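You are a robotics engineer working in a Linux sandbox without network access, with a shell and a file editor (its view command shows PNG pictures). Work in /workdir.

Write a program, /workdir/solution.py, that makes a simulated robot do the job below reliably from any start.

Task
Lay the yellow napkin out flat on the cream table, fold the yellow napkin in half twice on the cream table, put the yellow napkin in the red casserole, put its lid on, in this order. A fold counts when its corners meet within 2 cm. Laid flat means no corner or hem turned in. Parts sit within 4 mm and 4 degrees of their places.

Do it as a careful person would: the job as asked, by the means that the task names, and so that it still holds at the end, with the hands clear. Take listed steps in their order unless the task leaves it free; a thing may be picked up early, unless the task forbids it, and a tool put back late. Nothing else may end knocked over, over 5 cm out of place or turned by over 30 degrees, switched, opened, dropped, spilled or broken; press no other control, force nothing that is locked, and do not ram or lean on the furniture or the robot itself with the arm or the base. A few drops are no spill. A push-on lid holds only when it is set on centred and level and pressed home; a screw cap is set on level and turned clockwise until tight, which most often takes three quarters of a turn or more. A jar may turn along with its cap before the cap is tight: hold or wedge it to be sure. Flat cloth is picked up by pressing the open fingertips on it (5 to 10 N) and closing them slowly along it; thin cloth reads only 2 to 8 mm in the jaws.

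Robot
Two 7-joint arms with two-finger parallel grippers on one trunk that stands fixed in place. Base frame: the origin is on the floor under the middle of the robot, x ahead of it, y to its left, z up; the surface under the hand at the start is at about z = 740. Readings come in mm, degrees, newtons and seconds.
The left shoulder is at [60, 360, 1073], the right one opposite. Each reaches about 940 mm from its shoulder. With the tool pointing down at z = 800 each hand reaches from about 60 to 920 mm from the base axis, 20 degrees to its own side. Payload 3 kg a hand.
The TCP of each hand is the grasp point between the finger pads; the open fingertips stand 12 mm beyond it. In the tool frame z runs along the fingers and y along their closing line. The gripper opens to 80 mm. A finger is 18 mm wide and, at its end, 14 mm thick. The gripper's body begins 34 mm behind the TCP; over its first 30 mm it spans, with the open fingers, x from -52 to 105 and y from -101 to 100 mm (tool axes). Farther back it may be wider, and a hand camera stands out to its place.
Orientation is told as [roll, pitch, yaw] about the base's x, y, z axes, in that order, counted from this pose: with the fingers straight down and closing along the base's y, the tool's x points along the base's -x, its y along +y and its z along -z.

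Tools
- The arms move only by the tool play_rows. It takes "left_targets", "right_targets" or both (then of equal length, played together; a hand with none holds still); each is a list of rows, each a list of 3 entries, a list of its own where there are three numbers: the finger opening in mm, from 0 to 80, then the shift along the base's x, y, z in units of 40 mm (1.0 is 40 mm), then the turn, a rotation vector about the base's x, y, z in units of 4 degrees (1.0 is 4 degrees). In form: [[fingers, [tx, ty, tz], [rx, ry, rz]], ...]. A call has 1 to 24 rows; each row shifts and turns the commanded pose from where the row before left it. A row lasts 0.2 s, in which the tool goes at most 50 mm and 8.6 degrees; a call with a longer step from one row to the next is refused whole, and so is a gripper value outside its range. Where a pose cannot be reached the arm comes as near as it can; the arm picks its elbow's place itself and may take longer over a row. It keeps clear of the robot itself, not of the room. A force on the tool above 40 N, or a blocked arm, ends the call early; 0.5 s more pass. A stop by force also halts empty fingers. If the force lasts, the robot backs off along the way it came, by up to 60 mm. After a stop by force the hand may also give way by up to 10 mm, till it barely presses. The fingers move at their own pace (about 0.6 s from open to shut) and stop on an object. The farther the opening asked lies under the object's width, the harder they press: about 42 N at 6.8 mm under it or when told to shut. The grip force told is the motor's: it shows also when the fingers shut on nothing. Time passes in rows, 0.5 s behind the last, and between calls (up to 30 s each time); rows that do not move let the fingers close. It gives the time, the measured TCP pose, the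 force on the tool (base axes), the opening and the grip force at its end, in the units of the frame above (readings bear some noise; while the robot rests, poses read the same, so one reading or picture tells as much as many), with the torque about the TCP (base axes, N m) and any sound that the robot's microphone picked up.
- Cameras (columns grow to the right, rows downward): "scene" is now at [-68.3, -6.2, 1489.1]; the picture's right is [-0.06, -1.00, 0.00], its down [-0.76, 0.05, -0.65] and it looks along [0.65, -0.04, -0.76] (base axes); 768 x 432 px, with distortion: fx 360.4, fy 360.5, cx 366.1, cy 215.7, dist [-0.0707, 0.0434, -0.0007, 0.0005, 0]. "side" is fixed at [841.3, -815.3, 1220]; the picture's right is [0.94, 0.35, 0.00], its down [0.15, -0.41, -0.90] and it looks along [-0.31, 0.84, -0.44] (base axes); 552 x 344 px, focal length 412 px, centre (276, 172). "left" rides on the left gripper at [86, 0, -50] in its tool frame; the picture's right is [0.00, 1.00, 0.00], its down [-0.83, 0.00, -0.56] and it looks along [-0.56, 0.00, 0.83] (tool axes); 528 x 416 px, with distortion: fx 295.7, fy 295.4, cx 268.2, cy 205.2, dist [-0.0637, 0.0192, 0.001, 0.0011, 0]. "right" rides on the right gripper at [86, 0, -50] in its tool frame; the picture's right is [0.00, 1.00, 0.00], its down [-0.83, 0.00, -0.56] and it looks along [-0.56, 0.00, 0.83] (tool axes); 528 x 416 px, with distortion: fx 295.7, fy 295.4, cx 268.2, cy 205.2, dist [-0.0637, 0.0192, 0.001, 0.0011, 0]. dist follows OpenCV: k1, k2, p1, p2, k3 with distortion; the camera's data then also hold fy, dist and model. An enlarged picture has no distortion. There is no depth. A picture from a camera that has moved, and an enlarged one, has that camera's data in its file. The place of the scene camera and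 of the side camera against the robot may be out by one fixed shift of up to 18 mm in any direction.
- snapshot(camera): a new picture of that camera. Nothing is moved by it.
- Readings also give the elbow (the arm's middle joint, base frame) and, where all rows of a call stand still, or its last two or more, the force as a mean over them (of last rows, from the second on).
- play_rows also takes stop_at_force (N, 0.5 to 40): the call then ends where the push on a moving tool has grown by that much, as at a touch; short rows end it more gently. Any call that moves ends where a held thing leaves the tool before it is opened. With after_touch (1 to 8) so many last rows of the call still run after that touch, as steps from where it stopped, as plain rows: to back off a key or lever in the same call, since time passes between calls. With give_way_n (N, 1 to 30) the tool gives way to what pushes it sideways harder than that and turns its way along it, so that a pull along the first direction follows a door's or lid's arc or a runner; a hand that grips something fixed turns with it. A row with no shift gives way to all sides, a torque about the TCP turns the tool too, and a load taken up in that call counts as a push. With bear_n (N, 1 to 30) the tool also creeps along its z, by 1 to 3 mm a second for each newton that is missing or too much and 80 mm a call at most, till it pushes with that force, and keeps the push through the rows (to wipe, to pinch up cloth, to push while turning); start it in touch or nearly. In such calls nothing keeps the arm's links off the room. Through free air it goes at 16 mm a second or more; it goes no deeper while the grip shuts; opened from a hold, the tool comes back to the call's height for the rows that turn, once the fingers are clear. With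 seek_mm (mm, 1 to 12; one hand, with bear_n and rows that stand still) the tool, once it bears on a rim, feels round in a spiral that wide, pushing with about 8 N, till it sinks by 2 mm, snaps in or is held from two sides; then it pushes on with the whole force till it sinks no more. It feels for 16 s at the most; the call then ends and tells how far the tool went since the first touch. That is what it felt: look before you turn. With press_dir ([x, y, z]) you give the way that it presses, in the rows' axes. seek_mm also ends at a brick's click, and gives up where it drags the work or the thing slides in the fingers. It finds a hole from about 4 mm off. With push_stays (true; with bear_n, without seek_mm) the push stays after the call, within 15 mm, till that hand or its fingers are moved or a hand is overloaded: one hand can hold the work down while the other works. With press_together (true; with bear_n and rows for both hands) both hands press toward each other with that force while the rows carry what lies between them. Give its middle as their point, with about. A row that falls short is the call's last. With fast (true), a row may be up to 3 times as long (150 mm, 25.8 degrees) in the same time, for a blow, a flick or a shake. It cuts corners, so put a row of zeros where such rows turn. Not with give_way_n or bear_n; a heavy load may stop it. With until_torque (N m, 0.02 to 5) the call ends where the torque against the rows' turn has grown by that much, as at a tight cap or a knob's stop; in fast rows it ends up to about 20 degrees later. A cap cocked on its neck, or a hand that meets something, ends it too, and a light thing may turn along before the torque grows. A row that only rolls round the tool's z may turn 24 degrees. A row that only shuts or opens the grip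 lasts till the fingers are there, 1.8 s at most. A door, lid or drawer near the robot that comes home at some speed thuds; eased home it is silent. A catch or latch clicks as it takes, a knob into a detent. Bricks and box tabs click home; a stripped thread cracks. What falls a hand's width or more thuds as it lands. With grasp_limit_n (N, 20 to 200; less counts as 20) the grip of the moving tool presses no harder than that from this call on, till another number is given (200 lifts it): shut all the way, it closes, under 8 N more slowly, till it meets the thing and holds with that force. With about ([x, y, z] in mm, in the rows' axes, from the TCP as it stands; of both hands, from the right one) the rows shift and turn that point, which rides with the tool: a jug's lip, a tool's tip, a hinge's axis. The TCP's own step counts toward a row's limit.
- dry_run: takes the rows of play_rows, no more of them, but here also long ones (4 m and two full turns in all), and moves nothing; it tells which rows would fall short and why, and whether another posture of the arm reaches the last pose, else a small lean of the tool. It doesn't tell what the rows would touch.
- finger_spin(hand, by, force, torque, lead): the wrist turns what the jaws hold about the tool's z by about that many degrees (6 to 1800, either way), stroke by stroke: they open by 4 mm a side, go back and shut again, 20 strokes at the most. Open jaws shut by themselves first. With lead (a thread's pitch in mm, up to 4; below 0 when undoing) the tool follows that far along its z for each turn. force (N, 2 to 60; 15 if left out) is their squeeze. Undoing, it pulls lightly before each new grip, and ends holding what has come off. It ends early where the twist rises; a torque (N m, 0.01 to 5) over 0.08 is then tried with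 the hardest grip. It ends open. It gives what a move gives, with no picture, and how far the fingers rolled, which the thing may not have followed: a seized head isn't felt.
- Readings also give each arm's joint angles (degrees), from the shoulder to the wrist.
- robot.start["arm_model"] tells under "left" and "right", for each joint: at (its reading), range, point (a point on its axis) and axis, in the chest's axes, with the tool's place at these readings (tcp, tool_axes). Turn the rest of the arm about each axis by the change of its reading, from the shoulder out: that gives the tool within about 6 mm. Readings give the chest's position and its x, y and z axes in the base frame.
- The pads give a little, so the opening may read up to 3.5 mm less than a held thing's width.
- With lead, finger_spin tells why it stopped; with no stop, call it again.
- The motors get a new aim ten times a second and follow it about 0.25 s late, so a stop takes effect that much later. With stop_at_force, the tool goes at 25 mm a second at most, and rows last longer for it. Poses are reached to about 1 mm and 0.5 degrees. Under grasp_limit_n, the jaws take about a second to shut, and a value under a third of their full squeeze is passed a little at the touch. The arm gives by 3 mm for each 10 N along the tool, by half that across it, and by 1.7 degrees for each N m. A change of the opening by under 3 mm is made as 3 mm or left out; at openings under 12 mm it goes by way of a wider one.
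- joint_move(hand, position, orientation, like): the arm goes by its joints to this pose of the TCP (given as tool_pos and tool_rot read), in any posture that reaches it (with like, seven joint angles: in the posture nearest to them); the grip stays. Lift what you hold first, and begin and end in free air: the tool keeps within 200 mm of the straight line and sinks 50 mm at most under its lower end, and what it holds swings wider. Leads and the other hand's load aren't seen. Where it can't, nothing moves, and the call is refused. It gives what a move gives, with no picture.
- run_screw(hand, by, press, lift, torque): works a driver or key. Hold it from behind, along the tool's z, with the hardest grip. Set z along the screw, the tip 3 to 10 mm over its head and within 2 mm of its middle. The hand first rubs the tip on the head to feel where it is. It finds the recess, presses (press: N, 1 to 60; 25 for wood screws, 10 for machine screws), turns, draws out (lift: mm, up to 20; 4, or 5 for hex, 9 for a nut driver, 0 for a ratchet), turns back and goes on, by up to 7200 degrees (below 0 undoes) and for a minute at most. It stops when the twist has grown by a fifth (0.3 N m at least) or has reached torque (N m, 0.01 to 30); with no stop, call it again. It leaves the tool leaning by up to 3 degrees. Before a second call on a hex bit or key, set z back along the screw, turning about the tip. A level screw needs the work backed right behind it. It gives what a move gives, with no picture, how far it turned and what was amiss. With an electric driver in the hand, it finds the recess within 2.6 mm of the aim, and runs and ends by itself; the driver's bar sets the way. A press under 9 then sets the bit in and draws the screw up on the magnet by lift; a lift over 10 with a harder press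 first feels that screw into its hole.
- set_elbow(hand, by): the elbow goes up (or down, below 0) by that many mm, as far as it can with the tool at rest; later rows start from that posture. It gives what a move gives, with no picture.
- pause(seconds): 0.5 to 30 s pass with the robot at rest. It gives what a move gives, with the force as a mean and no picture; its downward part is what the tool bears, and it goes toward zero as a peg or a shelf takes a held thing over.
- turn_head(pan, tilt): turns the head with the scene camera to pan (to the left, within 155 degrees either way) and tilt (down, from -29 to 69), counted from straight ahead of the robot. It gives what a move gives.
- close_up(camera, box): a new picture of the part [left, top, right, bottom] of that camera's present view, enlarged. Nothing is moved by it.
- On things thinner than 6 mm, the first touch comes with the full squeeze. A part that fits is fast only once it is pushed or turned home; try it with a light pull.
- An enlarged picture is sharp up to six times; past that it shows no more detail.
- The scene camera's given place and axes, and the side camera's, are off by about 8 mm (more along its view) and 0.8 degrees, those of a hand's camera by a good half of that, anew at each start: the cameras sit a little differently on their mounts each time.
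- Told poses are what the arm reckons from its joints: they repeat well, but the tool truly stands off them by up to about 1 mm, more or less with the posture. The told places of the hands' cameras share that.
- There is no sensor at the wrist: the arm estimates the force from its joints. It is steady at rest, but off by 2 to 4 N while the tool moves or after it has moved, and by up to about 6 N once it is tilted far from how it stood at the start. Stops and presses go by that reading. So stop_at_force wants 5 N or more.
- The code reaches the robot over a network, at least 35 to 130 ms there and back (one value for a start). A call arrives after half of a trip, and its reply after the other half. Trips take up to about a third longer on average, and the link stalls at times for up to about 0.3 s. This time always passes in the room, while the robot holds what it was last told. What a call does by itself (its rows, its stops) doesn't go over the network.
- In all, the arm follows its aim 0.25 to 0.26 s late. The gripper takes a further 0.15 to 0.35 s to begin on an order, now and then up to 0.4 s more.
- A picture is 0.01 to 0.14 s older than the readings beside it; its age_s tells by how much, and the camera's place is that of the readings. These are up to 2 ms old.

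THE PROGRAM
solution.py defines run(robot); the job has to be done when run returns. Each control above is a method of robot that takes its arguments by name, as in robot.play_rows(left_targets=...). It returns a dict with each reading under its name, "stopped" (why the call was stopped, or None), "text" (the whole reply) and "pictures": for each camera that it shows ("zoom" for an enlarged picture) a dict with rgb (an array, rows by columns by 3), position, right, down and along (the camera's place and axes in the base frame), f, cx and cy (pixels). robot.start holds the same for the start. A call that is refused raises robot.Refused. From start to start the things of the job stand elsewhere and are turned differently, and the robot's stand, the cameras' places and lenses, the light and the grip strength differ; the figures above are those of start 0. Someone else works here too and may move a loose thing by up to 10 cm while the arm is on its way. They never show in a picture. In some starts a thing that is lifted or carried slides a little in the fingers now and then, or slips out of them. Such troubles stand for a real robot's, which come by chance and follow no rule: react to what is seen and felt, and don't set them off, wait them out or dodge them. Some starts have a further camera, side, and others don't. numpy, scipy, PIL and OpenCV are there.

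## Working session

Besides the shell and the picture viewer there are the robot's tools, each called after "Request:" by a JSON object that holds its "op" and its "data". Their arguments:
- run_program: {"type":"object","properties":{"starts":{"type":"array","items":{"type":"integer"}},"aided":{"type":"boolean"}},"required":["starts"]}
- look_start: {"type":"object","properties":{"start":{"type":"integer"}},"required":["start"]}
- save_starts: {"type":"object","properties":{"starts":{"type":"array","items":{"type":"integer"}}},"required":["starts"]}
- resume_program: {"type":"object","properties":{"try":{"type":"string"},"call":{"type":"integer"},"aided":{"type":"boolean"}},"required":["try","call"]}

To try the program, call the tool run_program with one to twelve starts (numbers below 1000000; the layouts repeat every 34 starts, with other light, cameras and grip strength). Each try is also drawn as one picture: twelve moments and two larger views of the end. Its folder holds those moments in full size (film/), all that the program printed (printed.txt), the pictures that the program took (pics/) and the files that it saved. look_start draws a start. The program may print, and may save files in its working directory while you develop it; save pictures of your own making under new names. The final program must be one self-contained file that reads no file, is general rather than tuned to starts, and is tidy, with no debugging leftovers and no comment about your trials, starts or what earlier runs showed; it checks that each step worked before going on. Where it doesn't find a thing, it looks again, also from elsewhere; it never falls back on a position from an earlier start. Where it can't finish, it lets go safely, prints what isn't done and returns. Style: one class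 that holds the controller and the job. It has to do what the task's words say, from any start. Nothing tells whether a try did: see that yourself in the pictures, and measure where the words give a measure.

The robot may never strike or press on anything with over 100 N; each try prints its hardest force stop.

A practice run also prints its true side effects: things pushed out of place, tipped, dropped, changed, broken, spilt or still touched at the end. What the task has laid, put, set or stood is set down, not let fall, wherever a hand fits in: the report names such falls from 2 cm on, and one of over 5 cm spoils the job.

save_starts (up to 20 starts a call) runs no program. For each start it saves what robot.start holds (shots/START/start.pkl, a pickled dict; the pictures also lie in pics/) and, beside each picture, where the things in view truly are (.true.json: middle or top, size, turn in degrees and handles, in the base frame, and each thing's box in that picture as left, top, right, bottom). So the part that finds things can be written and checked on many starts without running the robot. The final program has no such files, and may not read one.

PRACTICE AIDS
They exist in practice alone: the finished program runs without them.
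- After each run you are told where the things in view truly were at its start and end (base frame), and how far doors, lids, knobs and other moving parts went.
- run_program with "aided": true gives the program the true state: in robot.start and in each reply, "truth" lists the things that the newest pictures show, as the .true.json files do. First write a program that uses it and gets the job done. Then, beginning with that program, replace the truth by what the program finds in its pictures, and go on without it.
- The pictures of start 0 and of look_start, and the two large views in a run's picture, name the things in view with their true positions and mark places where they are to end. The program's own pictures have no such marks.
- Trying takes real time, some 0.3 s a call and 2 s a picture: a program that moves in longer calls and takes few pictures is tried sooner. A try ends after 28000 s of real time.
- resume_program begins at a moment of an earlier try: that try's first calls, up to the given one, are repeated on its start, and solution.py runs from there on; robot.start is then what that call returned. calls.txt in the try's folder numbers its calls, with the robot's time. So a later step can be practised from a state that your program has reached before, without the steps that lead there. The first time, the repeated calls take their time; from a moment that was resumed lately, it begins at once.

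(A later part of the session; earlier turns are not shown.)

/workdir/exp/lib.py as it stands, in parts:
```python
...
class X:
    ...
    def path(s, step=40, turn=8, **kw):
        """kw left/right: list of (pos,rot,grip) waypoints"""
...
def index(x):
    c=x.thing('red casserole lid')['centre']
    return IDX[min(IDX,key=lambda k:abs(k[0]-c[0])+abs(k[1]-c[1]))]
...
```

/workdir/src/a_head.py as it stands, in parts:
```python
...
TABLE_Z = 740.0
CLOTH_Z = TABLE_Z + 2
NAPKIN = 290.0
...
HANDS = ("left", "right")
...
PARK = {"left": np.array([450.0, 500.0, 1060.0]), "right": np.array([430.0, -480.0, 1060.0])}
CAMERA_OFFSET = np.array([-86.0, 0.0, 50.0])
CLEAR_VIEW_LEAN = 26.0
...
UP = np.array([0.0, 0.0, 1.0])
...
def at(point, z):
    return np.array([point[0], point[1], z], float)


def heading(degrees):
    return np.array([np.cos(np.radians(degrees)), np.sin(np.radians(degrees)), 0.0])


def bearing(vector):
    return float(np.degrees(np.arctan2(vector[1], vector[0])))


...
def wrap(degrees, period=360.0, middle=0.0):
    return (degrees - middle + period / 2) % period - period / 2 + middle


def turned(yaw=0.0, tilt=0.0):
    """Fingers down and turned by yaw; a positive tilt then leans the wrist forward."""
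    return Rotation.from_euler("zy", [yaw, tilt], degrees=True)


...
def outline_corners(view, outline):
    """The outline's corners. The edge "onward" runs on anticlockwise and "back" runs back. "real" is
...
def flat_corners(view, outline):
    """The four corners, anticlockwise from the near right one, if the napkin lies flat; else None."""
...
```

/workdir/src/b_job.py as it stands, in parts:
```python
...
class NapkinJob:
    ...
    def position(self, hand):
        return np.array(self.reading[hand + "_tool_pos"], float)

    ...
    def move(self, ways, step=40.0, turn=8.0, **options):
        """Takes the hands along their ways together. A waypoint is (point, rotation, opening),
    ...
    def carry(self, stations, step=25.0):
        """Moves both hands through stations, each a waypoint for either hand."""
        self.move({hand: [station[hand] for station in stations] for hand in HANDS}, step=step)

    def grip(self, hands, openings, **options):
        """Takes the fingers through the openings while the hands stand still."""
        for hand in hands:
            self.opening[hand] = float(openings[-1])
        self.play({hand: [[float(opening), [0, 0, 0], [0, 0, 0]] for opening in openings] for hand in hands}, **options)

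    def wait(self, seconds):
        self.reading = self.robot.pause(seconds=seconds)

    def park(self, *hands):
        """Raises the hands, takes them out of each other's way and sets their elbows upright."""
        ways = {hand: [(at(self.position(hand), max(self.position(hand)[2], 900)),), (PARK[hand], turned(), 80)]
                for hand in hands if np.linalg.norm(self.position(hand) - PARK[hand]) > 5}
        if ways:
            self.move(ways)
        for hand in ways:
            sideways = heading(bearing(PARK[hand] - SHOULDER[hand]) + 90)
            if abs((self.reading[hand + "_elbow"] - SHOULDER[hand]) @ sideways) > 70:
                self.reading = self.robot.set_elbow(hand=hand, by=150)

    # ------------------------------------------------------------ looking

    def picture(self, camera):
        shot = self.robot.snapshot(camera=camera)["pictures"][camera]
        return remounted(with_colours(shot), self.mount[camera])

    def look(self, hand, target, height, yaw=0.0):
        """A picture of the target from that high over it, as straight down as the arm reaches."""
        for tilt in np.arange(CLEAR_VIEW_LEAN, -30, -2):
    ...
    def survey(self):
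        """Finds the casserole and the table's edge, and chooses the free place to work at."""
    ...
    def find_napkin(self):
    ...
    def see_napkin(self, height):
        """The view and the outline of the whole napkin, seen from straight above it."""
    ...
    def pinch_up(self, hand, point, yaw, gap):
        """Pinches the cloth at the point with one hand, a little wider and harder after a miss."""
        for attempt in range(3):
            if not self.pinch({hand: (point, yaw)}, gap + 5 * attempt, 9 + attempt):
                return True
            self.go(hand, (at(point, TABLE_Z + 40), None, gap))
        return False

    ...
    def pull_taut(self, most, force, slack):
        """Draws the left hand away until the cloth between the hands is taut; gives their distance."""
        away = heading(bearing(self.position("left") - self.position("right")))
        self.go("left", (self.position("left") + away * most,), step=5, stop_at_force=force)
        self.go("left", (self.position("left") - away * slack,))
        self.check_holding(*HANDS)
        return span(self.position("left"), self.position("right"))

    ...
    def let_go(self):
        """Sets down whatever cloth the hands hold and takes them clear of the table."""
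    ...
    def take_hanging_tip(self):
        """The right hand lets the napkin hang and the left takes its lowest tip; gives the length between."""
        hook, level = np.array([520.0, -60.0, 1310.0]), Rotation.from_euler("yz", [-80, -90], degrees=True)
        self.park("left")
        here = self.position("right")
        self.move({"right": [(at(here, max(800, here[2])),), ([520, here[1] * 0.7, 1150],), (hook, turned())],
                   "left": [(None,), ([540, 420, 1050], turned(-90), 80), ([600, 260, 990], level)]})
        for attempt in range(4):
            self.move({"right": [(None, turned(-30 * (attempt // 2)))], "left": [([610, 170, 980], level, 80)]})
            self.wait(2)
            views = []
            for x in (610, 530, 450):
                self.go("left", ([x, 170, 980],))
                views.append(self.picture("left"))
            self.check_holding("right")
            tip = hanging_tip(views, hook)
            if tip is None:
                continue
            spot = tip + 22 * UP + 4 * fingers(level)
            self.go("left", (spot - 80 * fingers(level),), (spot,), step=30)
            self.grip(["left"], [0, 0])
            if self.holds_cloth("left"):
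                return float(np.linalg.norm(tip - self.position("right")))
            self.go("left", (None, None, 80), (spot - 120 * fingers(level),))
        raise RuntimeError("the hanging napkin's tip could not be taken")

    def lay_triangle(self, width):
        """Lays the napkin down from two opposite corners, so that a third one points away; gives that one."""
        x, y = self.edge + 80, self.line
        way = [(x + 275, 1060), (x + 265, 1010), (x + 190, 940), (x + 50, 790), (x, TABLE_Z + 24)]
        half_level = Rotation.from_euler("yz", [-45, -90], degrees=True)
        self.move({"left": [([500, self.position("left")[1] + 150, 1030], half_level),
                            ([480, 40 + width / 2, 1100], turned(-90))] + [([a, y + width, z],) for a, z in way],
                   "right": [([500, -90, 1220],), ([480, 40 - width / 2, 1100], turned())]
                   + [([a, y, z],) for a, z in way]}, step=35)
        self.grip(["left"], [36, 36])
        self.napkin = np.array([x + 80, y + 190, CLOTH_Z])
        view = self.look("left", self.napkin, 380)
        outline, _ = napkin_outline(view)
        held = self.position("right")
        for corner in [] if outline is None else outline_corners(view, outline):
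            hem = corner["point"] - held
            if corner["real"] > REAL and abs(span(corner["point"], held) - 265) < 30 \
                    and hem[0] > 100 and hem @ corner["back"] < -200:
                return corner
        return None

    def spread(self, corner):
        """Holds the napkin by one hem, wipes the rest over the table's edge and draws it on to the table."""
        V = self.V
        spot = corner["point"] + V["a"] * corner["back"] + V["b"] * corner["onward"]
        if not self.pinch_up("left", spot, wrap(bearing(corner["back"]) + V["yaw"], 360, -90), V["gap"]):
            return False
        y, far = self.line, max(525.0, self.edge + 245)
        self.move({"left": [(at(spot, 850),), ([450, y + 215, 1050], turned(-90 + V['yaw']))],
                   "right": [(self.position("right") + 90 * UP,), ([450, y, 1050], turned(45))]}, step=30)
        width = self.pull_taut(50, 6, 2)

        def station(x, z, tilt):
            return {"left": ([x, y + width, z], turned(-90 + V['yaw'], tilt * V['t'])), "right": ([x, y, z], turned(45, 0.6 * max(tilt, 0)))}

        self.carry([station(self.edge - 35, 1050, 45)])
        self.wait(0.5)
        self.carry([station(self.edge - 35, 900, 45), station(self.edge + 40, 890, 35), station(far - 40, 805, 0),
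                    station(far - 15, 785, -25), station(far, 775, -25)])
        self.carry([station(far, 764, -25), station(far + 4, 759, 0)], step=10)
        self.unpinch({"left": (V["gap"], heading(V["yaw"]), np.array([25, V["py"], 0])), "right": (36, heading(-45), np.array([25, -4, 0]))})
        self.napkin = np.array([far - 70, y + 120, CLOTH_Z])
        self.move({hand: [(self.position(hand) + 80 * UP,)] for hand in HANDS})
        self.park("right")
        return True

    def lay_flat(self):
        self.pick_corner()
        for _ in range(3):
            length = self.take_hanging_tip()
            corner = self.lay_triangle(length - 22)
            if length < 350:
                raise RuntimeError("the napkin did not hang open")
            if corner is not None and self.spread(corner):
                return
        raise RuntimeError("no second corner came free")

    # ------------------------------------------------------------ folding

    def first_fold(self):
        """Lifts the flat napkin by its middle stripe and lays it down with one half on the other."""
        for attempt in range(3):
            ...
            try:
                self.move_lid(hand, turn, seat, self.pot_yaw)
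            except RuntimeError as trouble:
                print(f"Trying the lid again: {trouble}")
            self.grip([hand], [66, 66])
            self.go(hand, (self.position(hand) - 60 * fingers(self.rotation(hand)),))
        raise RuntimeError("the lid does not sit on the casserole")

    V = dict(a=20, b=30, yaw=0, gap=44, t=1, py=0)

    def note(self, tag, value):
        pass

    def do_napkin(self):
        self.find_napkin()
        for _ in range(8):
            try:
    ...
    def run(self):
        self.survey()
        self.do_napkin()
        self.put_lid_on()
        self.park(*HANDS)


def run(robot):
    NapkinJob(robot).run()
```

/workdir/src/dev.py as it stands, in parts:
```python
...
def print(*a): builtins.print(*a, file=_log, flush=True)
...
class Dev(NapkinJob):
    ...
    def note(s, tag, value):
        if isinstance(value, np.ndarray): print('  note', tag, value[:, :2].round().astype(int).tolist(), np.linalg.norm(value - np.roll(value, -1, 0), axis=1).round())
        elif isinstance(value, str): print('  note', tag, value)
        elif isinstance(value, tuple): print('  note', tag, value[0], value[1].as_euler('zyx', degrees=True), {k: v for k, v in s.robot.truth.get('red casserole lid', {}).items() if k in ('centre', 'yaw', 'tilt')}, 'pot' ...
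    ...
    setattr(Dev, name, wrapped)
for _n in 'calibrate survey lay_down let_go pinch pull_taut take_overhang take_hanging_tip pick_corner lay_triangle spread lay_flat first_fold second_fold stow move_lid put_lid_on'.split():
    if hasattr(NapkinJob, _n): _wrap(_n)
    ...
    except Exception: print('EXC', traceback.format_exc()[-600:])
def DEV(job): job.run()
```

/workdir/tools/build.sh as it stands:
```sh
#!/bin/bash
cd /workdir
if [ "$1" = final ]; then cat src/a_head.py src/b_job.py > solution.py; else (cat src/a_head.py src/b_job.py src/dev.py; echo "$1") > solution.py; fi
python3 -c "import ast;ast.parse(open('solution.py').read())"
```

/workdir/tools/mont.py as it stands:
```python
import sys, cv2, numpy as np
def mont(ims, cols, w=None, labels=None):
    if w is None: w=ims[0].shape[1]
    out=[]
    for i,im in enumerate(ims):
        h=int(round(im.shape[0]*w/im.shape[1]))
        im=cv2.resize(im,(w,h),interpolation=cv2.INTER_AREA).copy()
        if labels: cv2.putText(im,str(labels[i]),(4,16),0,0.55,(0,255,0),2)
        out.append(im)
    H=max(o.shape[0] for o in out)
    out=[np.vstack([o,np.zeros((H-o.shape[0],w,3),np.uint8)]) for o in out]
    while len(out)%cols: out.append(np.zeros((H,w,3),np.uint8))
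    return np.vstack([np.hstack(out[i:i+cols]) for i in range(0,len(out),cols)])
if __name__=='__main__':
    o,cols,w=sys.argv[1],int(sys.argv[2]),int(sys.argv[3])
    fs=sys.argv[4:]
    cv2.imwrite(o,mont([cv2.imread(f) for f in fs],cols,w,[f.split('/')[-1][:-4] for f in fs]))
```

```bash
cd /workdir; for s in 110 111 112; do echo == $s; grep -vE "^(  File|    |Traceback|$)|calibrate|STATE|survey|note press|^pick_corner|^lay_tri|^lay_flat|^Starting|pic.*take_hang|pic.*pick_corner|^let_go" runs/073_start$s/log.txt | sed 's/np.float64//g; s/ L \[.*R \[[^]]*\]//' | cut -c1-170; done; python3 tools/pv.py 4 200 $(ls runs/073_*/v*first_fold*.pkl | head -16)
```

```text
== 110
pinch 30 48 [] gaps 80.0 2.0
take_hanging_tip 41 68 392.2342275539115 gaps 2.3 2.0 q [35, 26, -4, 120, 112, 66, -147] [32, 1, 2, 81, 0, 97, 33]
  pic 16 call 46 lay_triangle open 0.58 top 773 pair 221 all 372 oc [[453, 456, 741], [340, 266, 741], [521, 468, 741], [339, 638, 756]]
pinch 51 98 [] gaps 2.0 2.0
pull_taut 54 104 251.60007949124343 gaps 2.0 2.0
spread 64 126 True  q [-10, 22, -7, 129, 6, 29, -113] [4, -29, -20, 148, -11, 60, -9]
  pic 17 call 66 first_fold open 0.94 top 758 pair 290 all 412 oc [[295, 282, 741], [586, 250, 741], [548, 534, 741], [326, 570, 751]]
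FAIL first_fold 66 129 RuntimeError('the napkin does not lie flat')
pinch 79 154 ['right'] gaps 80.0 0.4
pinch 85 169 [] gaps 80.0 2.3
take_hanging_tip 96 187 352.88986318594755 gaps 1.6 2.3 q [53, 23, -24, 120, 114, 70, -141] [50, 2, -17, 81, 1, 97, 33]
  pic 22 call 101 lay_triangle open 0.51 top 763 pair 235 all 344 oc [[338, 273, 750], [504, 442, 742], [348, 617, 748], [514, 374, 741]]
take_hanging_tip 113 221 354.5469800637722 gaps 1.6 2.3 q [41, 20, -14, 124, 110, 69, -144] [52, 2, -19, 81, 0, 97, 33]
  pic 26 call 118 lay_triangle open 0.51 top 767 pair 268 all 348 oc [[338, 275, 751], [518, 433, 747], [296, 620, 753], [467, 414, 741]]
pinch 123 250 [] gaps 2.3 2.3
pull_taut 126 258 242.10132176425634 gaps 2.3 2.3
spread 137 281 True  q [-86, 57, 70, 124, -69, 57, -64] [3, -29, -20, 147, -11, 60, -9]
  pic 27 call 139 first_fold open 0.92 top 757 pair 257 all 372 oc [[565, 256, 741], [587, 521, 743], [331, 542, 741], [320, 262, 755]]
FAIL first_fold 139 285 RuntimeError('the napkin does not lie flat')
pinch 154 310 [] gaps 80.0 1.6
take_hanging_tip 165 328 387.50254504173927 gaps 1.6 1.6 q [-52, 87, 78, 139, 3, 3, -100] [33, 2, 0, 81, 0, 98, 33]
  pic 32 call 170 lay_triangle open 0.63 top 771 pair 227 all 382 oc [[526, 461, 741], [302, 643, 746], [433, 458, 741], [333, 262, 751]]
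pinch 175 358 [] gaps 2.0 1.6
pull_taut 178 366 253.71657415312853 gaps 2.0 1.6
spread 187 387 True  q [-87, 59, 71, 123, -70, 59, -66] [3, -29, -20, 148, -11, 60, -9]
  pic 33 call 189 first_fold open 1.0 top 749 pair 296 all 422 oc [[615, 546, 741], [320, 567, 746], [292, 275, 741], [583, 251, 748]]
pinch 195 416 [] gaps 2.3 2.0
pull_taut 198 421 259.2000192901227 gaps 2.3 2.0
first_fold 201 434   q [-98, 57, 75, 133, -66, 72, -67] [-2, -28, -15, 148, -8, 60, -11]
  pic 34 call 203 second_fold open 0.52 top 755 pair 14 all 304 oc [[313, 557, 741], [316, 545, 748], [320, 253, 748], [316, 259, 741]]
  note strip [[318, 247], [464, 239], [462, 548], [312, 559]] [146. 308. 151. 312.]
  pic 35 call 211 second_fold open 0.5 top 755 pair 19 all 295 oc [[224, 612, 716], [223, 618, 734], [517, 617, 748], [511, 613, 741]]
  note turned [[235, 615], [524, 614], [534, 760], [238, 763]] [289. 146. 296. 148.]
  pic 36 call 217 second_fold open 0.48 top 755 pair 17 all 284 oc [[230, 609, 700], [223, 615, 714], [505, 616, 748], [500, 613, 741]]
  note turned [[242, 615], [512, 615], [520, 761], [248, 760]] [270. 146. 272. 145.]
take_overhang 221 473  gaps 2.3 80.0
second_fold 223 482   q [-33, 37, 4, 101, -18, 70, 71] [-3, -28, -15, 148, -8, 60, -11]
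  pic 37 call 225 stow open 0.27 top 767 pair 17 all 26 oc [[515, 609, 750], [523, 621, 741], [504, 615, 742], [499, 611, 741]]
  note square [[366, 601], [526, 607], [515, 760], [362, 759]] [161. 153. 153. 158.]
  pic 38 call 233 stow open 0.28 top 765 pair 16 all 25 oc [[222, 686, 743], [226, 674, 733], [235, 689, 741], [239, 695, 732]]
  note diamond [[329, 578], [438, 685], [327, 795], [214, 685]] [153. 156. 158. 156.]
take_overhang 237 516  gaps 3.1 80.0
  pic 40 call 245 stow open 0.28 top 781 pair 14 all 32 oc [[480, -27, 749], [468, -31, 755], [465, -12, 757], [464, -3, 762]]
stow 245 536   q [-82, -40, 103, 107, 45, 95, 6] [-3, -28, -15, 148, -8, 60, -11]
  note lid [723.1 109.1 757.2] [-30.7   0.2  -0.7] {'centre': [722.0, 110.0, 763.0], 'yaw': -121.0, 'tilt': 0} pot [415.8  31.5 810. ] -0.3 [415.0, 30.0, 775.0]
  note touch [ 0.7 -0.1  6.5]
move_lid 256 556  
  note lid [415.8  31.7 818.6] [-1.5 -0.4  0.3] {'centre': [416.0, 32.0, 824.0], 'yaw': -91.0, 'tilt': 0} pot [415.8  31.5 810. ] -0.3 [416.0, 31.0, 775.0]
put_lid_on 260 561  
== 111
pinch 30 44 [] gaps 80.0 1.6
take_hanging_tip 41 61 392.2917522530493 gaps 1.8 1.6 q [30, 30, -4, 113, 107, 67, -143] [28, 1, 5, 82, 0, 97, 34]
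  pic 16 call 46 lay_triangle open 0.64 top 775 pair 224 all 391 oc [[523, 456, 741], [355, 258, 746], [391, 479, 741], [312, 647, 742]]
pinch 51 90 [] gaps 2.2 1.6
pull_taut 54 96 262.70017129800283 gaps 2.2 1.6
spread 64 118 True  q [-12, 23, -7, 128, 6, 29, -113] [2, -29, -19, 148, -10, 60, -10]
  pic 17 call 66 first_fold open 0.9 top 757 pair 296 all 403 oc [[612, 556, 741], [560, 283, 741], [336, 263, 743], [313, 558, 742]]
FAIL first_fold 66 121 RuntimeError('the napkin does not lie flat')
pinch 79 141 ['right'] gaps 79.6 0.0
pinch 85 150 [] gaps 79.6 2.2
take_hanging_tip 96 168 361.42548324266534 gaps 1.8 2.0 q [36, 20, -6, 125, 110, 66, -145] [31, 2, 2, 81, 0, 98, 33]
  pic 22 call 101 lay_triangle open 0.57 top 769 pair 248 all 356 oc [[326, 630, 741], [530, 418, 741], [336, 274, 748], [462, 423, 741]]
pinch 106 195 [] gaps 2.0 2.0
pull_taut 109 202 234.60417728591275 gaps 2.0 2.2
spread 119 224 True  q [-84, 54, 69, 124, -67, 55, -64] [2, -28, -19, 148, -10, 60, -10]
  pic 23 call 121 first_fold open 1.0 top 755 pair 288 all 396 oc [[313, 539, 741], [601, 524, 741], [559, 252, 741], [315, 251, 753]]
FAIL first_fold 121 228 RuntimeError('the napkin does not lie flat')
pinch 136 256 [] gaps 80.0 2.0
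take_hanging_tip 147 273 394.48172711612875 gaps 1.4 2.0 q [-54, 84, 79, 136, 9, 9, -104] [58, 2, -26, 81, 1, 98, 32]
  pic 28 call 152 lay_triangle open 0.5 top 766 pair 260 all 374 oc [[538, 441, 741], [326, 641, 754], [505, 468, 742], [340, 267, 744]]
take_hanging_tip 165 307 368.14844885371014 gaps 1.8 1.9 q [-55, 84, 81, 140, 4, 5, -99] [60, 2, -27, 81, 1, 97, 33]
  pic 32 call 170 lay_triangle open 0.52 top 769 pair 256 all 379 oc [[539, 458, 741], [311, 646, 744], [480, 482, 742], [340, 268, 745]]
pinch 175 332 ['left'] gaps 0.0 1.9
pinch 181 347 [] gaps 2.3 1.9
pull_taut 184 354 263.50047438287476 gaps 2.3 2.0
spread 195 377 True  q [-88, 59, 71, 122, -70, 59, -66] [4, -29, -21, 148, -11, 60, -9]
  pic 33 call 197 first_fold open 0.46 top 770 pair 264 all 351 oc [[544, 562, 741], [337, 549, 744], [569, 542, 752], [560, 278, 741]]
FAIL first_fold 197 381 RuntimeError('the napkin does not lie flat')
pinch 212 408 [] gaps 80.0 2.2
take_hanging_tip 250 456 364.26735572760697 gaps 1.8 2.2 q [-42, 82, 81, 122, 10, 11, -101] [31, 2, 2, 81, 0, 98, 64]
  pic 47 call 255 lay_triangle open 0.57 top 773 pair 224 all 355 oc [[389, 468, 741], [304, 612, 741], [519, 415, 741], [314, 257, 748]]
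take_hanging_tip 268 493 371.1225858290001 gaps 1.8 2.2 q [-46, 82, 81, 125, 12, 12, -103] [36, 1, -3, 81, 0, 97, 33]
  pic 51 call 273 lay_triangle open 0.61 top 771 pair 230 all 358 oc [[385, 476, 741], [313, 616, 741], [521, 413, 741], [313, 258, 748]]
take_hanging_tip 286 529 368.03785039785663 gaps 1.8 2.2 q [-43, 81, 80, 124, 13, 11, -103] [38, 1, -5, 81, 0, 97, 33]
  pic 55 call 291 lay_triangle open 0.56 top 774 pair 238 all 349 oc [[424, 469, 741], [299, 609, 741], [519, 416, 741], [311, 260, 747]]
FAIL lay_flat 291 543 RuntimeError('no second corner came free')
pinch 307 570 ['left'] gaps 0.0 80.0
pinch 313 579 [] gaps 2.0 80.0
SHORT 314 as the arm can: row 20 (row 20: joint 2, 7 at its end (1 is at the shoulder); short by 5.0 mm and 4.0 degrees) [-108.  -99.   51.  131.   69.  125.  119.] [ 10.
FAIL lay_down 314 583 RuntimeError('a pose was out of reach')
SHORT 319  as the arm can: row 2 (row 2: joint 2, 7 at its end (1 is at the shoulder); short by 10.0 mm and 7.0 degrees) [-108.  -98.   51.  131.   69.  125.  119.] [  0.
FAIL lay_down 319 588 RuntimeError('a pose was out of reach')
EXC ^^^^^^^^^^^^^^^^^^^^^^^^^^^^^^^^^^^^^^^^^^^^^^^^^
RuntimeError: a pose was out of reach
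== 112
pinch 32 46 [] gaps 80.0 1.6
take_hanging_tip 43 63 390.13898839587154 gaps 1.8 1.6 q [30, 30, -3, 111, 107, 67, -143] [27, 2, 6, 81, 0, 97, 33]
  pic 17 call 48 lay_triangle open 0.65 top 774 pair 227 all 394 oc [[527, 459, 741], [358, 259, 748], [392, 483, 741], [315, 651, 741]]
pinch 53 91 [] gaps 2.0 1.6
pull_taut 56 97 262.1004769167733 gaps 2.0 1.6
spread 66 118 True  q [-13, 22, -6, 128, 5, 29, -112] [2, -29, -19, 148, -10, 60, -9]
  pic 18 call 68 first_fold open 0.94 top 766 pair 295 all 405 oc [[592, 550, 741], [576, 266, 757], [314, 255, 741], [297, 550, 741]]
FAIL first_fold 68 122 RuntimeError('the napkin does not lie flat')
pinch 81 142 ['right'] gaps 79.9 0.0
pinch 87 150 [] gaps 79.9 1.9
take_hanging_tip 98 167 376.0732499112647 gaps 2.2 1.8 q [30, 19, -10, 128, 103, 73, -146] [38, 2, -4, 81, 0, 97, 33]
  pic 23 call 103 lay_triangle open 0.53 top 763 pair 253 all 382 oc [[306, 636, 741], [523, 434, 746], [350, 257, 750], [497, 470, 741]]
pinch 108 191 ['left'] gaps 0.0 1.8
pinch 114 204 [] gaps 2.2 1.8
pull_taut 117 212 246.30732835220317 gaps 2.2 1.8
spread 127 234 True  q [-86, 58, 70, 123, -70, 58, -64] [7, -30, -24, 148, -13, 61, -7]
  pic 24 call 129 first_fold open 0.94 top 758 pair 296 all 407 oc [[343, 545, 741], [634, 493, 741], [611, 239, 741], [327, 249, 741]]
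FAIL first_fold 129 237 RuntimeError('the napkin does not lie flat')
pinch 145 265 [] gaps 79.7 2.2
take_hanging_tip 156 284 383.07525509396885 gaps 10.6 2.2 q [-52, 86, 79, 139, 3, 3, -100] [51, 2, -18, 81, 0, 97, 33]
  pic 29 call 161 lay_triangle open 0.56 top 766 pair 268 all 367 oc [[489, 434, 741], [311, 634, 743], [528, 458, 742], [338, 268, 741]]
pinch 166 313 [] gaps 2.0 2.2
pull_taut 169 319 252.60197940633796 gaps 2.0 2.2
spread 180 345 True  q [-86, 57, 70, 123, -69, 57, -66] [2, -29, -19, 148, -10, 60, -10]
  pic 30 call 182 first_fold open 0.95 top 752 pair 295 all 410 oc [[291, 272, 741], [328, 568, 744], [599, 542, 741], [586, 256, 741]]
FAIL first_fold 182 348 RuntimeError('the napkin does not lie flat')
pinch 197 376 ['right'] gaps 80.0 0.0
pinch 203 389 [] gaps 80.0 2.2
take_hanging_tip 214 406 383.0151314024581 gaps 1.8 2.2 q [-44, 87, 79, 134, 4, 0, -99] [28, 2, 5, 81, 0, 98, 33]
  pic 35 call 219 lay_triangle open 0.49 top 767 pair 242 all 358 oc [[501, 413, 745], [314, 632, 745], [496, 473, 741], [334, 275, 741]]
pinch 224 430 ['left'] gaps 0.0 2.2
pinch 230 438 [] gaps 2.2 2.2
pull_taut 233 446 258.40030959733775 gaps 2.2 2.0
spread 243 468 True  q [-88, 60, 71, 122, -71, 60, -65] [1, -28, -18, 148, -10, 60, -10]
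  pic 36 call 245 first_fold open 1.0 top 747 pair 296 all 422 oc [[296, 278, 741], [318, 570, 741], [613, 541, 741], [587, 245, 741]]
FAIL first_fold 245 471 RuntimeError('the napkin does not lie flat')
pinch 260 496 ['right'] gaps 80.0 0.0
pinch 266 508 ['right'] gaps 80.0 0.0
pinch 272 520 [] gaps 80.0 1.8
take_hanging_tip 283 537 363.7108299443018 gaps 1.8 1.7 q [-45, 84, 81, 134, 10, 2, -102] [54, 2, -21, 81, 1, 97, 32]
  pic 41 call 288 lay_triangle open 0.53 top 761 pair 249 all 373 oc [[344, 260, 750], [539, 422, 745], [332, 633, 741], [487, 438, 741]]
take_hanging_tip 301 574 364.1844592448485 gaps 2.2 1.7 q [-42, 86, 81, 138, 6, -6, -99] [57, 2, -24, 81, 0, 97, 32]
  pic 45 call 306 lay_triangle open 0.43 top 774 pair 234 all 368 oc [[344, 265, 741], [511, 454, 747], [336, 633, 743], [473, 443, 742]]
take_hanging_tip 319 609 361.1409384817905 gaps 2.0 1.7 q [-39, 86, 81, 134, 3, -5, -95] [57, 2, -25, 81, 1, 97, 33]
  pic 49 call 324 lay_triangle open 0.45 top 771 pair 219 all 357 oc [[343, 266, 741], [512, 451, 747], [349, 623, 743], [467, 439, 741]]
FAIL lay_flat 324 624 RuntimeError('no second corner came free')
pinch 340 655 [] gaps 79.9 2.2
take_hanging_tip 351 673 371.40597322530385 gaps 1.8 2.0 q [-57, 84, 81, 147, 4, 0, -98] [26, 2, 8, 81, 0, 97, 33]
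  pic 54 call 356 lay_triangle open 0.52 top 770 pair 260 all 367 oc [[371, 272, 753], [526, 418, 747], [329, 636, 741], [484, 427, 741]]
take_hanging_tip 369 707 373.31645900998984 gaps 1.8 2.0 q [-57, 83, 81, 143, 10, 4, -103] [28, 1, 5, 81, 0, 97, 33]
  pic 58 call 374 lay_triangle open 0.5 top 771 pair 272 all 370 oc [[371, 272, 753], [515, 431, 746], [301, 635, 743], [478, 429, 742]]
pinch 379 738 [] gaps 2.0 2.0
SHORT 380 ached as far as the arm can: row 5 (row 5: the arm would meet the other arm; short by 18.0 mm and 4.0 degrees) [ -95.  -32.   88.  148.   48.   45. -173.] [56. 
FAIL spread 380 741 RuntimeError('a pose was out of reach')
STOP 381 742 stopped in row 5 (left hand): the held thing left the tool; the commanded pose is now the measured one
FAIL lay_triangle 381 742 RuntimeError('stopped in row 5 (left hand): the held thing left the tool; the commanded pose is now the measured one')
EXC   "right": [([500, -90, 1220],), ([480, 40 - width / 2, 1100], turned())]
RuntimeError: stopped in row 5 (left hand): the held thing left the tool; the commanded pose is now the measured one
```

View /workdir/view/m0.png

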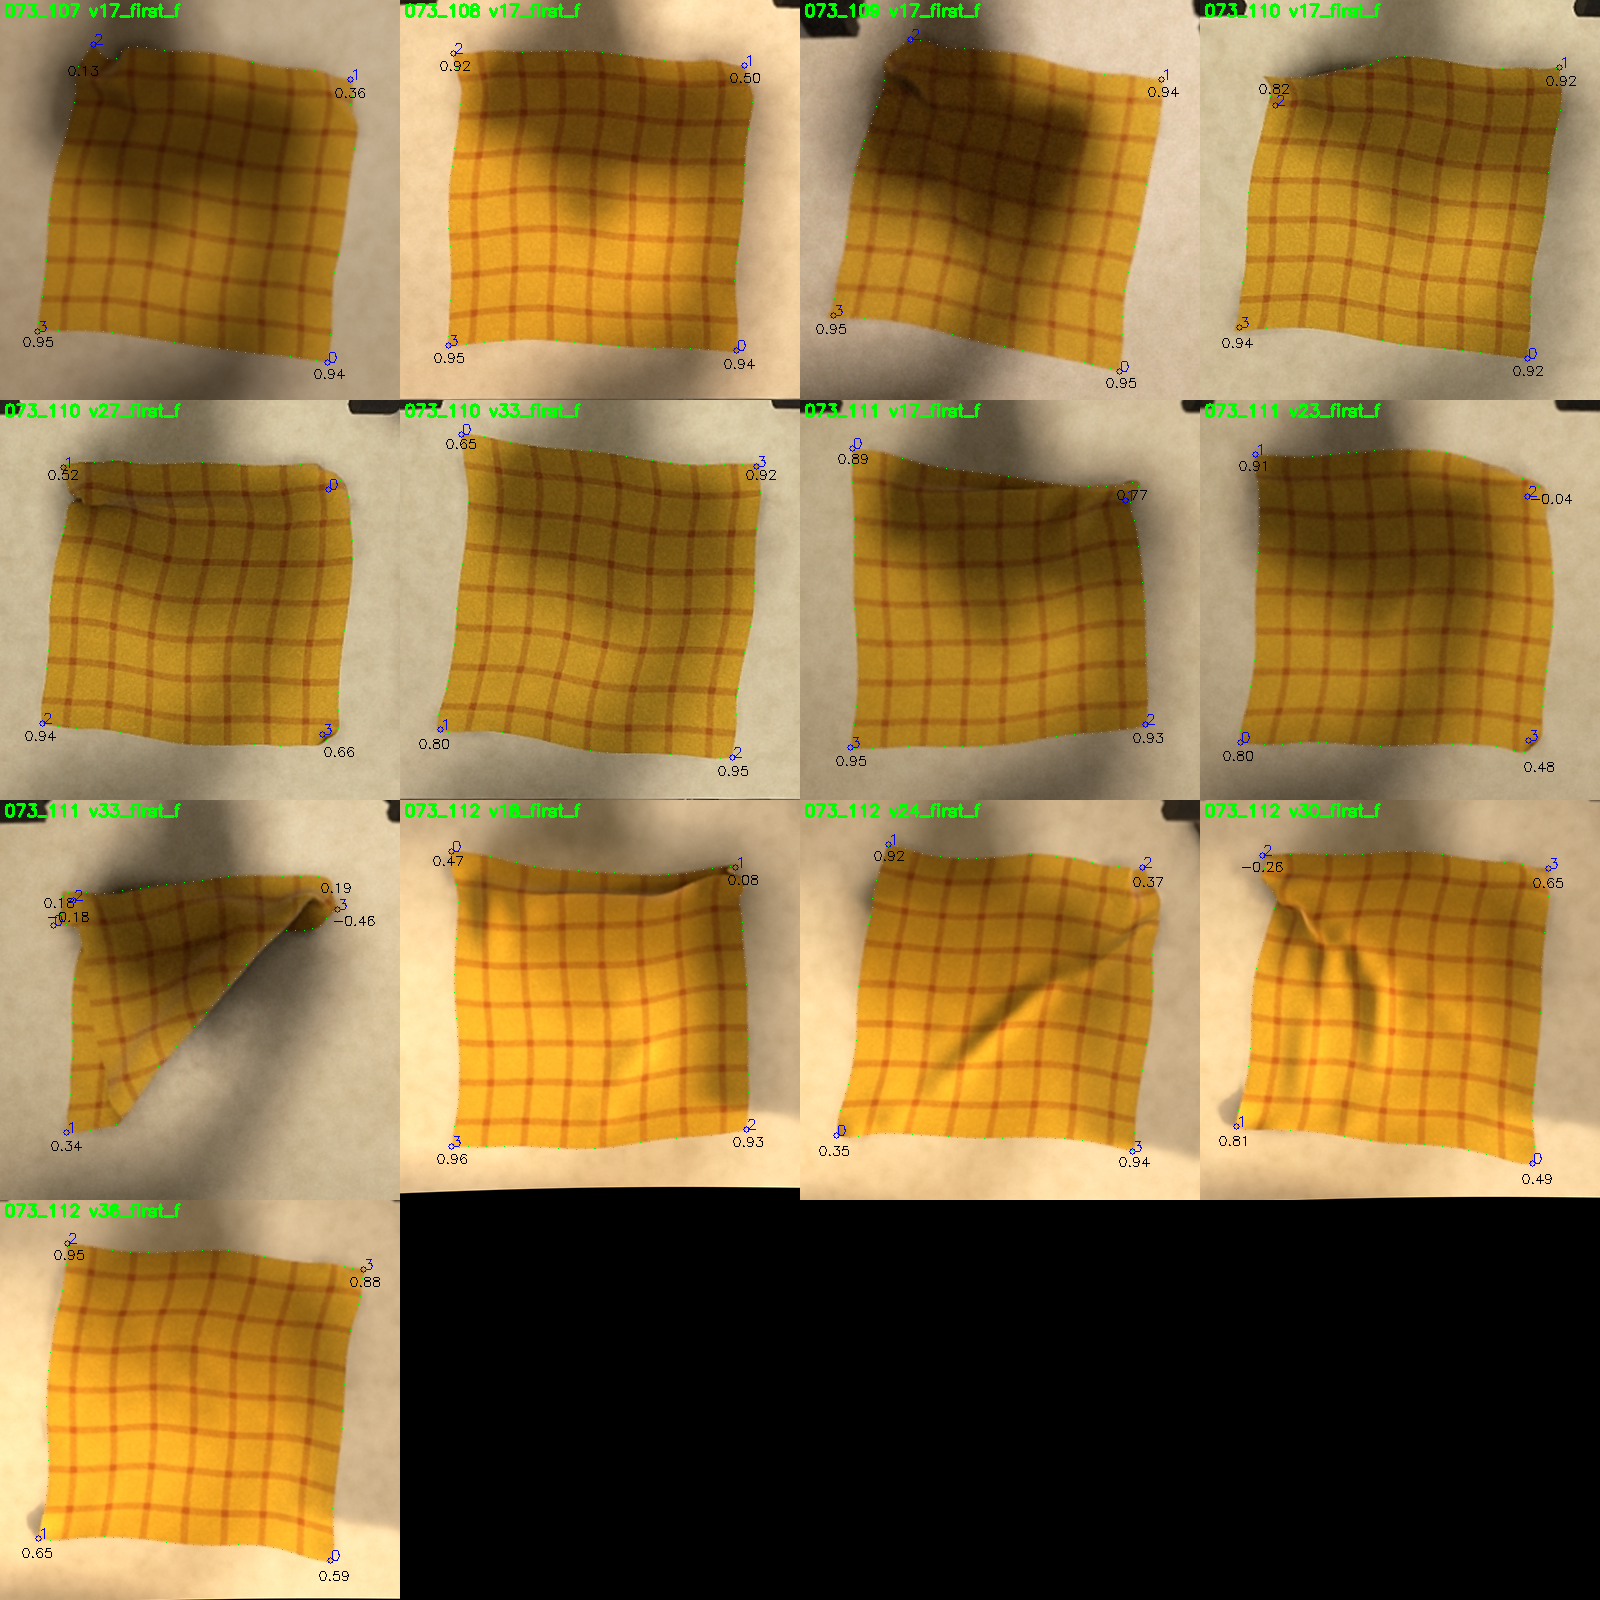

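```bash
cd /workdir; cp src/b_job.py exp/b_job_073.py; cat > tools/ed.py <<'E'
class Ed:
    def __init__(s,f): s.f=f; s.s=open(f).read()
    def rep(s,a,b):
        assert s.s.count(a)==1,(s.s.count(a),a)
        s.s=s.s.replace(a,b)
    def between(s,a,b,new):
        assert s.s.count(a)==1,(s.s.count(a),a)
        i=s.s.index(a); j=s.s.index(b,i); s.s=s.s[:i]+new+s.s[j:]
    def save(s): open(s.f,'w').write(s.s)
E
python3 - <<'E'
import sys; sys.path.insert(0,'tools'); from ed import Ed
e=Ed('src/a_head.py')
e.rep('CAMERA_OFFSET =','PARK_POSTURE = {"left": (4, -22, 14, 143, 6, 60, 16), "right": (-2, -28, -15, 148, -8, 60, -11)}\nCAMERA_OFFSET =')
e.save()
e=Ed('src/b_job.py')
e.between("    def park(self","    # ------------------------------------------------------------ looking",'''    def take_posture(self, hand, point, posture):
        """Brings the arm back to the given joint angles if it has drifted from them, fingers down at the point."""
        if np.abs(np.subtract(self.reading[hand + "_joint angles"], posture)).max() > 18:
            with suppress(self.robot.Refused):
                self.reading = self.robot.joint_move(hand=hand, position=list(point), orientation=[0, 0, 0],
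                                                     like=list(posture))

    def park(self, *hands):
        """Raises the hands and takes them out of each other's way."""
        ways = {hand: [(at(self.position(hand), max(self.position(hand)[2], 900)),), (PARK[hand], turned(), 80)]
                for hand in hands if np.linalg.norm(self.position(hand) - PARK[hand]) > 5}
        if ways:
            with suppress(RuntimeError):
                self.move(ways)
        for hand in ways:
            self.take_posture(hand, PARK[hand].tolist(), PARK_POSTURE[hand])

''')
e.rep('''([600, 260, 990], level)]})
''','''([600, 260, 990], level)]})
        self.take_posture("right", hook.tolist(), (23, 2, 10, 81, 0, 97, 33))
''')
e.rep('''([480, 40 - width / 2, 1100], turned())]''','''([480, 40 - width / 2, 1100], aside)]''')
e.rep('''        self.move({"left": [([500, self.position("left")[1] + 150''','''        aside = Rotation.from_euler("x", 16, degrees=True)
        self.move({"left": [([500, self.position("left")[1] + 150''')
e.between("    def spread(self","    def lay_flat(self",'''    def spread(self, corner):
        """Holds the napkin by one hem and lays it down so that the pinched corners hang over the table's edge."""
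        V = self.V
        spot = corner["point"] + V["a"] * corner["back"] + V["b"] * corner["onward"]
        if not self.pinch_up("left", spot, wrap(bearing(corner["back"]), 360, -90), V["gap"]):
            return False
        y, far = self.line, max(540.0, self.edge + 260)
        self.move({"left": [(at(spot, 850),), ([450, y + 215, 1050], turned(-90))],
                   "right": [(self.position("right") + 90 * UP,), ([450, y, 1050], turned(45))]}, step=30)
        width = self.pull_taut(50, 6, 2)

        def station(x, z, tilt):
            aside = Rotation.from_euler("x", -V["roll"] * tilt, degrees=True)
            return {"left": ([x, y + width, z], aside * turned(-90, V["tl"] * tilt)), "right": ([x, y, z], turned(45, V["tr"] * tilt))}

        self.carry([station(far, 1040, 0)])
        self.wait(1)
        self.note("hang", self.picture("scene"))
        self.carry([station(far - 10, 1000, 0), station(far - 90, 915, 0), station(self.edge + 60, 820, 0.6),
                    station(self.edge - V["over"], V["z"], 1)], step=20)
        self.note("q", f"{np.round(self.reading['left_joint angles'])} {np.round(self.reading['right_joint angles'])}")
        self.grip(HANDS, [30, 50, 50])
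        self.move({hand: [(self.position(hand) + [-10, 0, 70],), (self.position(hand) + [170, 0, 160], turned())]
                   for hand in HANDS})
        self.napkin = np.array([self.edge + 90, y + 120, CLOTH_Z])
        self.park("right")
        return True

    def draw_in(self):
        """Presses on the two far corners and draws the overhanging hem on to the table."""
        _, outline = self.see_napkin(380)
        spots = {}
        for hand, side in (("left", 1), ("right", -1)):
            corner = outline[np.argmax(outline @ heading(45 * side))]
            spots[hand] = corner + 36 * heading(bearing(self.napkin - corner)), turned(-90 * side)
        for z in (900, TABLE_Z + 30, TABLE_Z + 17):
            self.move({hand: [(at(point, z), rotation, 14)] for hand, (point, rotation) in spots.items()})
        self.grip(HANDS, [14] * 3, bear_n=6)
        x = self.edge + NAPKIN
        self.move({hand: [([x, point[1] + (4 if hand == "left" else -4), self.position(hand)[2]], rotation)]
                   for hand, (point, rotation) in spots.items()}, step=12, bear_n=6)
        self.move({hand: [(self.position(hand) + 80 * UP,)] for hand in HANDS})
        self.park("right")
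        self.napkin = np.array([x - 120, self.napkin[1], CLOTH_Z])

''')
e.rep('''            if corner is not None and self.spread(corner):
                return
''','''            if corner is not None and self.spread(corner):
                self.draw_in()
                return
''')
e.rep("V = dict(a=20, b=30, yaw=0, gap=44, t=1, py=0)","V = dict(a=22, b=33, gap=48, roll=30, tl=20, tr=15, over=45, z=785)")
e.rep("gap + 5 * attempt, 9 + attempt)","gap + 5 * attempt, 7 + attempt)")
e.save()
e=Ed('src/dev.py')
e.rep("lay_triangle spread lay_flat","lay_triangle spread draw_in lay_flat")
e.rep("        if isinstance(value, np.ndarray)","        if tag == 'press': return\n        if isinstance(value, np.ndarray)")
e.rep("def DEV(job): job.run()",'''def FLAT(job, loops=1):
    job.survey(); job.find_napkin()
    for i in range(loops):
        try:
            job.lay_flat()
            view, outline = job.see_napkin(400)
            print('RESULT', flat_corners(view, outline) is not None, job.k, [round(c['real'], 2) for c in outline_corners(view, outline)])
        except RuntimeError as e:
            job.let_go()
def DEV(job): job.run()''')
e.save()
E
cat > tools/lg.sh <<'E'
#!/bin/bash
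# lg.sh RUN "exclude pattern" width
for d in $(ls -d /workdir/runs/$1* | sort -V); do echo == ${d##*_}; grep -vE "^(  File|    |Traceback|$)|calibrate|STATE|survey|^pick_corner|^lay_tri|^lay_flat|^Starting|pic.*take_hang|^let_go|${2:-^zzz}" $d/log.txt | sed 's/np.float64//g; s/ L \[.*R \[[^]]*\]//; s/\([0-9]\.[0-9]\)[0-9]\{5,\}/\1/g; s/, /,/g' | cut -c1-${3:-150}; done
E
tools/build.sh 'def DEV(job): FLAT(job)'
```

```text
(no output)
```

Request:
{"op": "run_program", "data": {"starts": [107,108,109,110,111,112], "aided": true}}

```text
start 107: the program ran to its end; ended at 144 s after 85 calls; force stops 0; side effects: chapati cloth is still touched; picture: runs/074_start107/film.png
truly, at the start (base frame, mm): yellow napkin middle [658.0, -383.0, 745.0], its own corners [[579.0, -384.0, 741.0], [490.0, -491.0, 742.0], [665.0, -319.0, 743.0], [848.0, -306.0, 751.0]], 54% lying open; cream table top [647.0, 245.0, 740.0], turned -90.0 degrees; hot box top [415.0, -120.0, 748.0], turned -90.0 degrees; red casserole lid middle [789.0, -56.0, 763.0], turned 97.0 degrees; red casserole middle [415.0, -120.0, 775.0], turned -90.0 degrees
truly, at the end (base frame, mm): yellow napkin middle [287.0, 292.0, 751.0], its own corners [[454.0, 230.0, 741.0], [275.0, 203.0, 849.0], [240.0, 362.0, 661.0], [293.0, 475.0, 741.0]], 51% lying open; cream table top [647.0, 245.0, 740.0], turned -90.0 degrees; hot box top [415.0, -120.0, 748.0], turned -90.0 degrees; red casserole lid middle [789.0, -56.0, 763.0], turned 97.0 degrees; red casserole middle [415.0, -120.0, 775.0], turned -90.0 degrees

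start 108: the program ran to its end; ended at 117 s after 61 calls; force stops 1, the hardest at 47 N; side effects: chapati cloth is still touched; picture: runs/074_start108/film.png
truly, at the start (base frame, mm): yellow napkin middle [674.0, -275.0, 746.0], its own corners [[599.0, -276.0, 741.0], [495.0, -367.0, 745.0], [691.0, -210.0, 753.0], [870.0, -220.0, 750.0]], 51% lying open; cream table top [647.0, 345.0, 740.0], turned -90.0 degrees; hot box top [415.0, -20.0, 748.0], turned -90.0 degrees; red casserole lid middle [753.0, 4.0, 763.0], turned -112.0 degrees; red casserole middle [415.0, -20.0, 775.0], turned -90.0 degrees
truly, at the end (base frame, mm): yellow napkin middle [279.0, 384.0, 763.0], its own corners [[406.0, 253.0, 741.0], [247.0, 249.0, 815.0], [229.0, 522.0, 775.0], [386.0, 540.0, 741.0]], 62% lying open; cream table top [647.0, 345.0, 740.0], turned -90.0 degrees; hot box top [415.0, -20.0, 748.0], turned -90.0 degrees; red casserole lid middle [753.0, 4.0, 763.0], turned -112.0 degrees; red casserole middle [415.0, -20.0, 775.0], turned -90.0 degrees

start 109: the program ran to its end; ended at 119 s after 61 calls; force stops 0; side effects: chapati cloth is still touched; picture: runs/074_start109/film.png
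truly, at the start (base frame, mm): yellow napkin middle [650.0, -396.0, 746.0], its own corners [[585.0, -403.0, 741.0], [476.0, -499.0, 741.0], [655.0, -334.0, 742.0], [842.0, -322.0, 748.0]], 56% lying open; cream table top [647.0, 245.0, 740.0], turned -90.0 degrees; hot box top [415.0, -120.0, 748.0], turned -90.0 degrees; red casserole lid middle [786.0, -94.0, 763.0], turned 161.0 degrees; red casserole middle [415.0, -120.0, 775.0], turned -90.0 degrees
truly, at the end (base frame, mm): yellow napkin middle [286.0, 425.0, 752.0], its own corners [[369.0, 258.0, 741.0], [239.0, 324.0, 736.0], [266.0, 549.0, 797.0], [428.0, 543.0, 741.0]], 60% lying open; cream table top [647.0, 245.0, 740.0], turned -90.0 degrees; hot box top [415.0, -120.0, 748.0], turned -90.0 degrees; red casserole lid middle [786.0, -94.0, 763.0], turned 161.0 degrees; red casserole middle [415.0, -120.0, 775.0], turned -90.0 degrees

start 110: the program ran to its end; ended at 109 s after 61 calls; force stops 1, the hardest at 40 N; side effects: chapati cloth is still touched; picture: runs/074_start110/film.png
truly, at the start (base frame, mm): yellow napkin middle [687.0, -239.0, 746.0], its own corners [[611.0, -233.0, 741.0], [502.0, -316.0, 742.0], [705.0, -179.0, 743.0], [886.0, -194.0, 750.0]], 54% lying open; cream table top [647.0, 395.0, 740.0], turned -90.0 degrees; hot box top [415.0, 30.0, 748.0], turned -90.0 degrees; red casserole lid middle [722.0, 110.0, 763.0], turned -121.0 degrees; red casserole middle [415.0, 30.0, 775.0], turned -90.0 degrees
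truly, at the end (base frame, mm): yellow napkin middle [284.0, 371.0, 764.0], its own corners [[405.0, 235.0, 741.0], [254.0, 243.0, 807.0], [233.0, 515.0, 781.0], [394.0, 521.0, 741.0]], 59% lying open; cream table top [647.0, 395.0, 740.0], turned -90.0 degrees; hot box top [415.0, 30.0, 748.0], turned -90.0 degrees; red casserole lid middle [722.0, 110.0, 763.0], turned -121.0 degrees; red casserole middle [415.0, 30.0, 775.0], turned -90.0 degrees

start 111: the program ran to its end; ended at 113 s after 61 calls; force stops 0; side effects: chapati cloth is still touched; picture: runs/074_start111/film.png
truly, at the start (base frame, mm): yellow napkin middle [649.0, -285.0, 746.0], its own corners [[574.0, -272.0, 741.0], [458.0, -346.0, 743.0], [669.0, -223.0, 750.0], [851.0, -260.0, 750.0]], 53% lying open; cream table top [647.0, 345.0, 740.0], turned -90.0 degrees; hot box top [415.0, -20.0, 748.0], turned -90.0 degrees; red casserole lid middle [769.0, 88.0, 763.0], turned 63.0 degrees; red casserole middle [415.0, -20.0, 775.0], turned -90.0 degrees
truly, at the end (base frame, mm): yellow napkin middle [299.0, 339.0, 755.0], its own corners [[451.0, 254.0, 741.0], [269.0, 212.0, 834.0], [324.0, 423.0, 741.0], [349.0, 523.0, 741.0]], 63% lying open; cream table top [647.0, 345.0, 740.0], turned -90.0 degrees; hot box top [415.0, -20.0, 748.0], turned -90.0 degrees; red casserole lid middle [769.0, 88.0, 763.0], turned 63.0 degrees; red casserole middle [415.0, -20.0, 775.0], turned -90.0 degrees

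start 112: the program ran to its end; ended at 112 s after 63 calls; force stops 0; side effects: chapati cloth is still touched; picture: runs/074_start112/film.png
truly, at the start (base frame, mm): yellow napkin middle [690.0, -265.0, 746.0], its own corners [[619.0, -248.0, 741.0], [498.0, -324.0, 742.0], [717.0, -207.0, 743.0], [893.0, -240.0, 749.0]], 55% lying open; cream table top [647.0, 345.0, 740.0], turned -90.0 degrees; hot box top [415.0, -20.0, 748.0], turned -90.0 degrees; red casserole lid middle [713.0, 100.0, 763.0], turned 30.0 degrees; red casserole middle [415.0, -20.0, 775.0], turned -90.0 degrees
truly, at the end (base frame, mm): yellow napkin middle [296.0, 430.0, 752.0], its own corners [[238.0, 560.0, 772.0], [312.0, 323.0, 751.0], [395.0, 276.0, 741.0], [414.0, 570.0, 741.0]], 65% lying open; cream table top [647.0, 345.0, 740.0], turned -90.0 degrees; hot box top [415.0, -20.0, 748.0], turned -90.0 degrees; red casserole lid middle [713.0, 100.0, 763.0], turned 30.0 degrees; red casserole middle [415.0, -20.0, 775.0], turned -90.0 degrees
```

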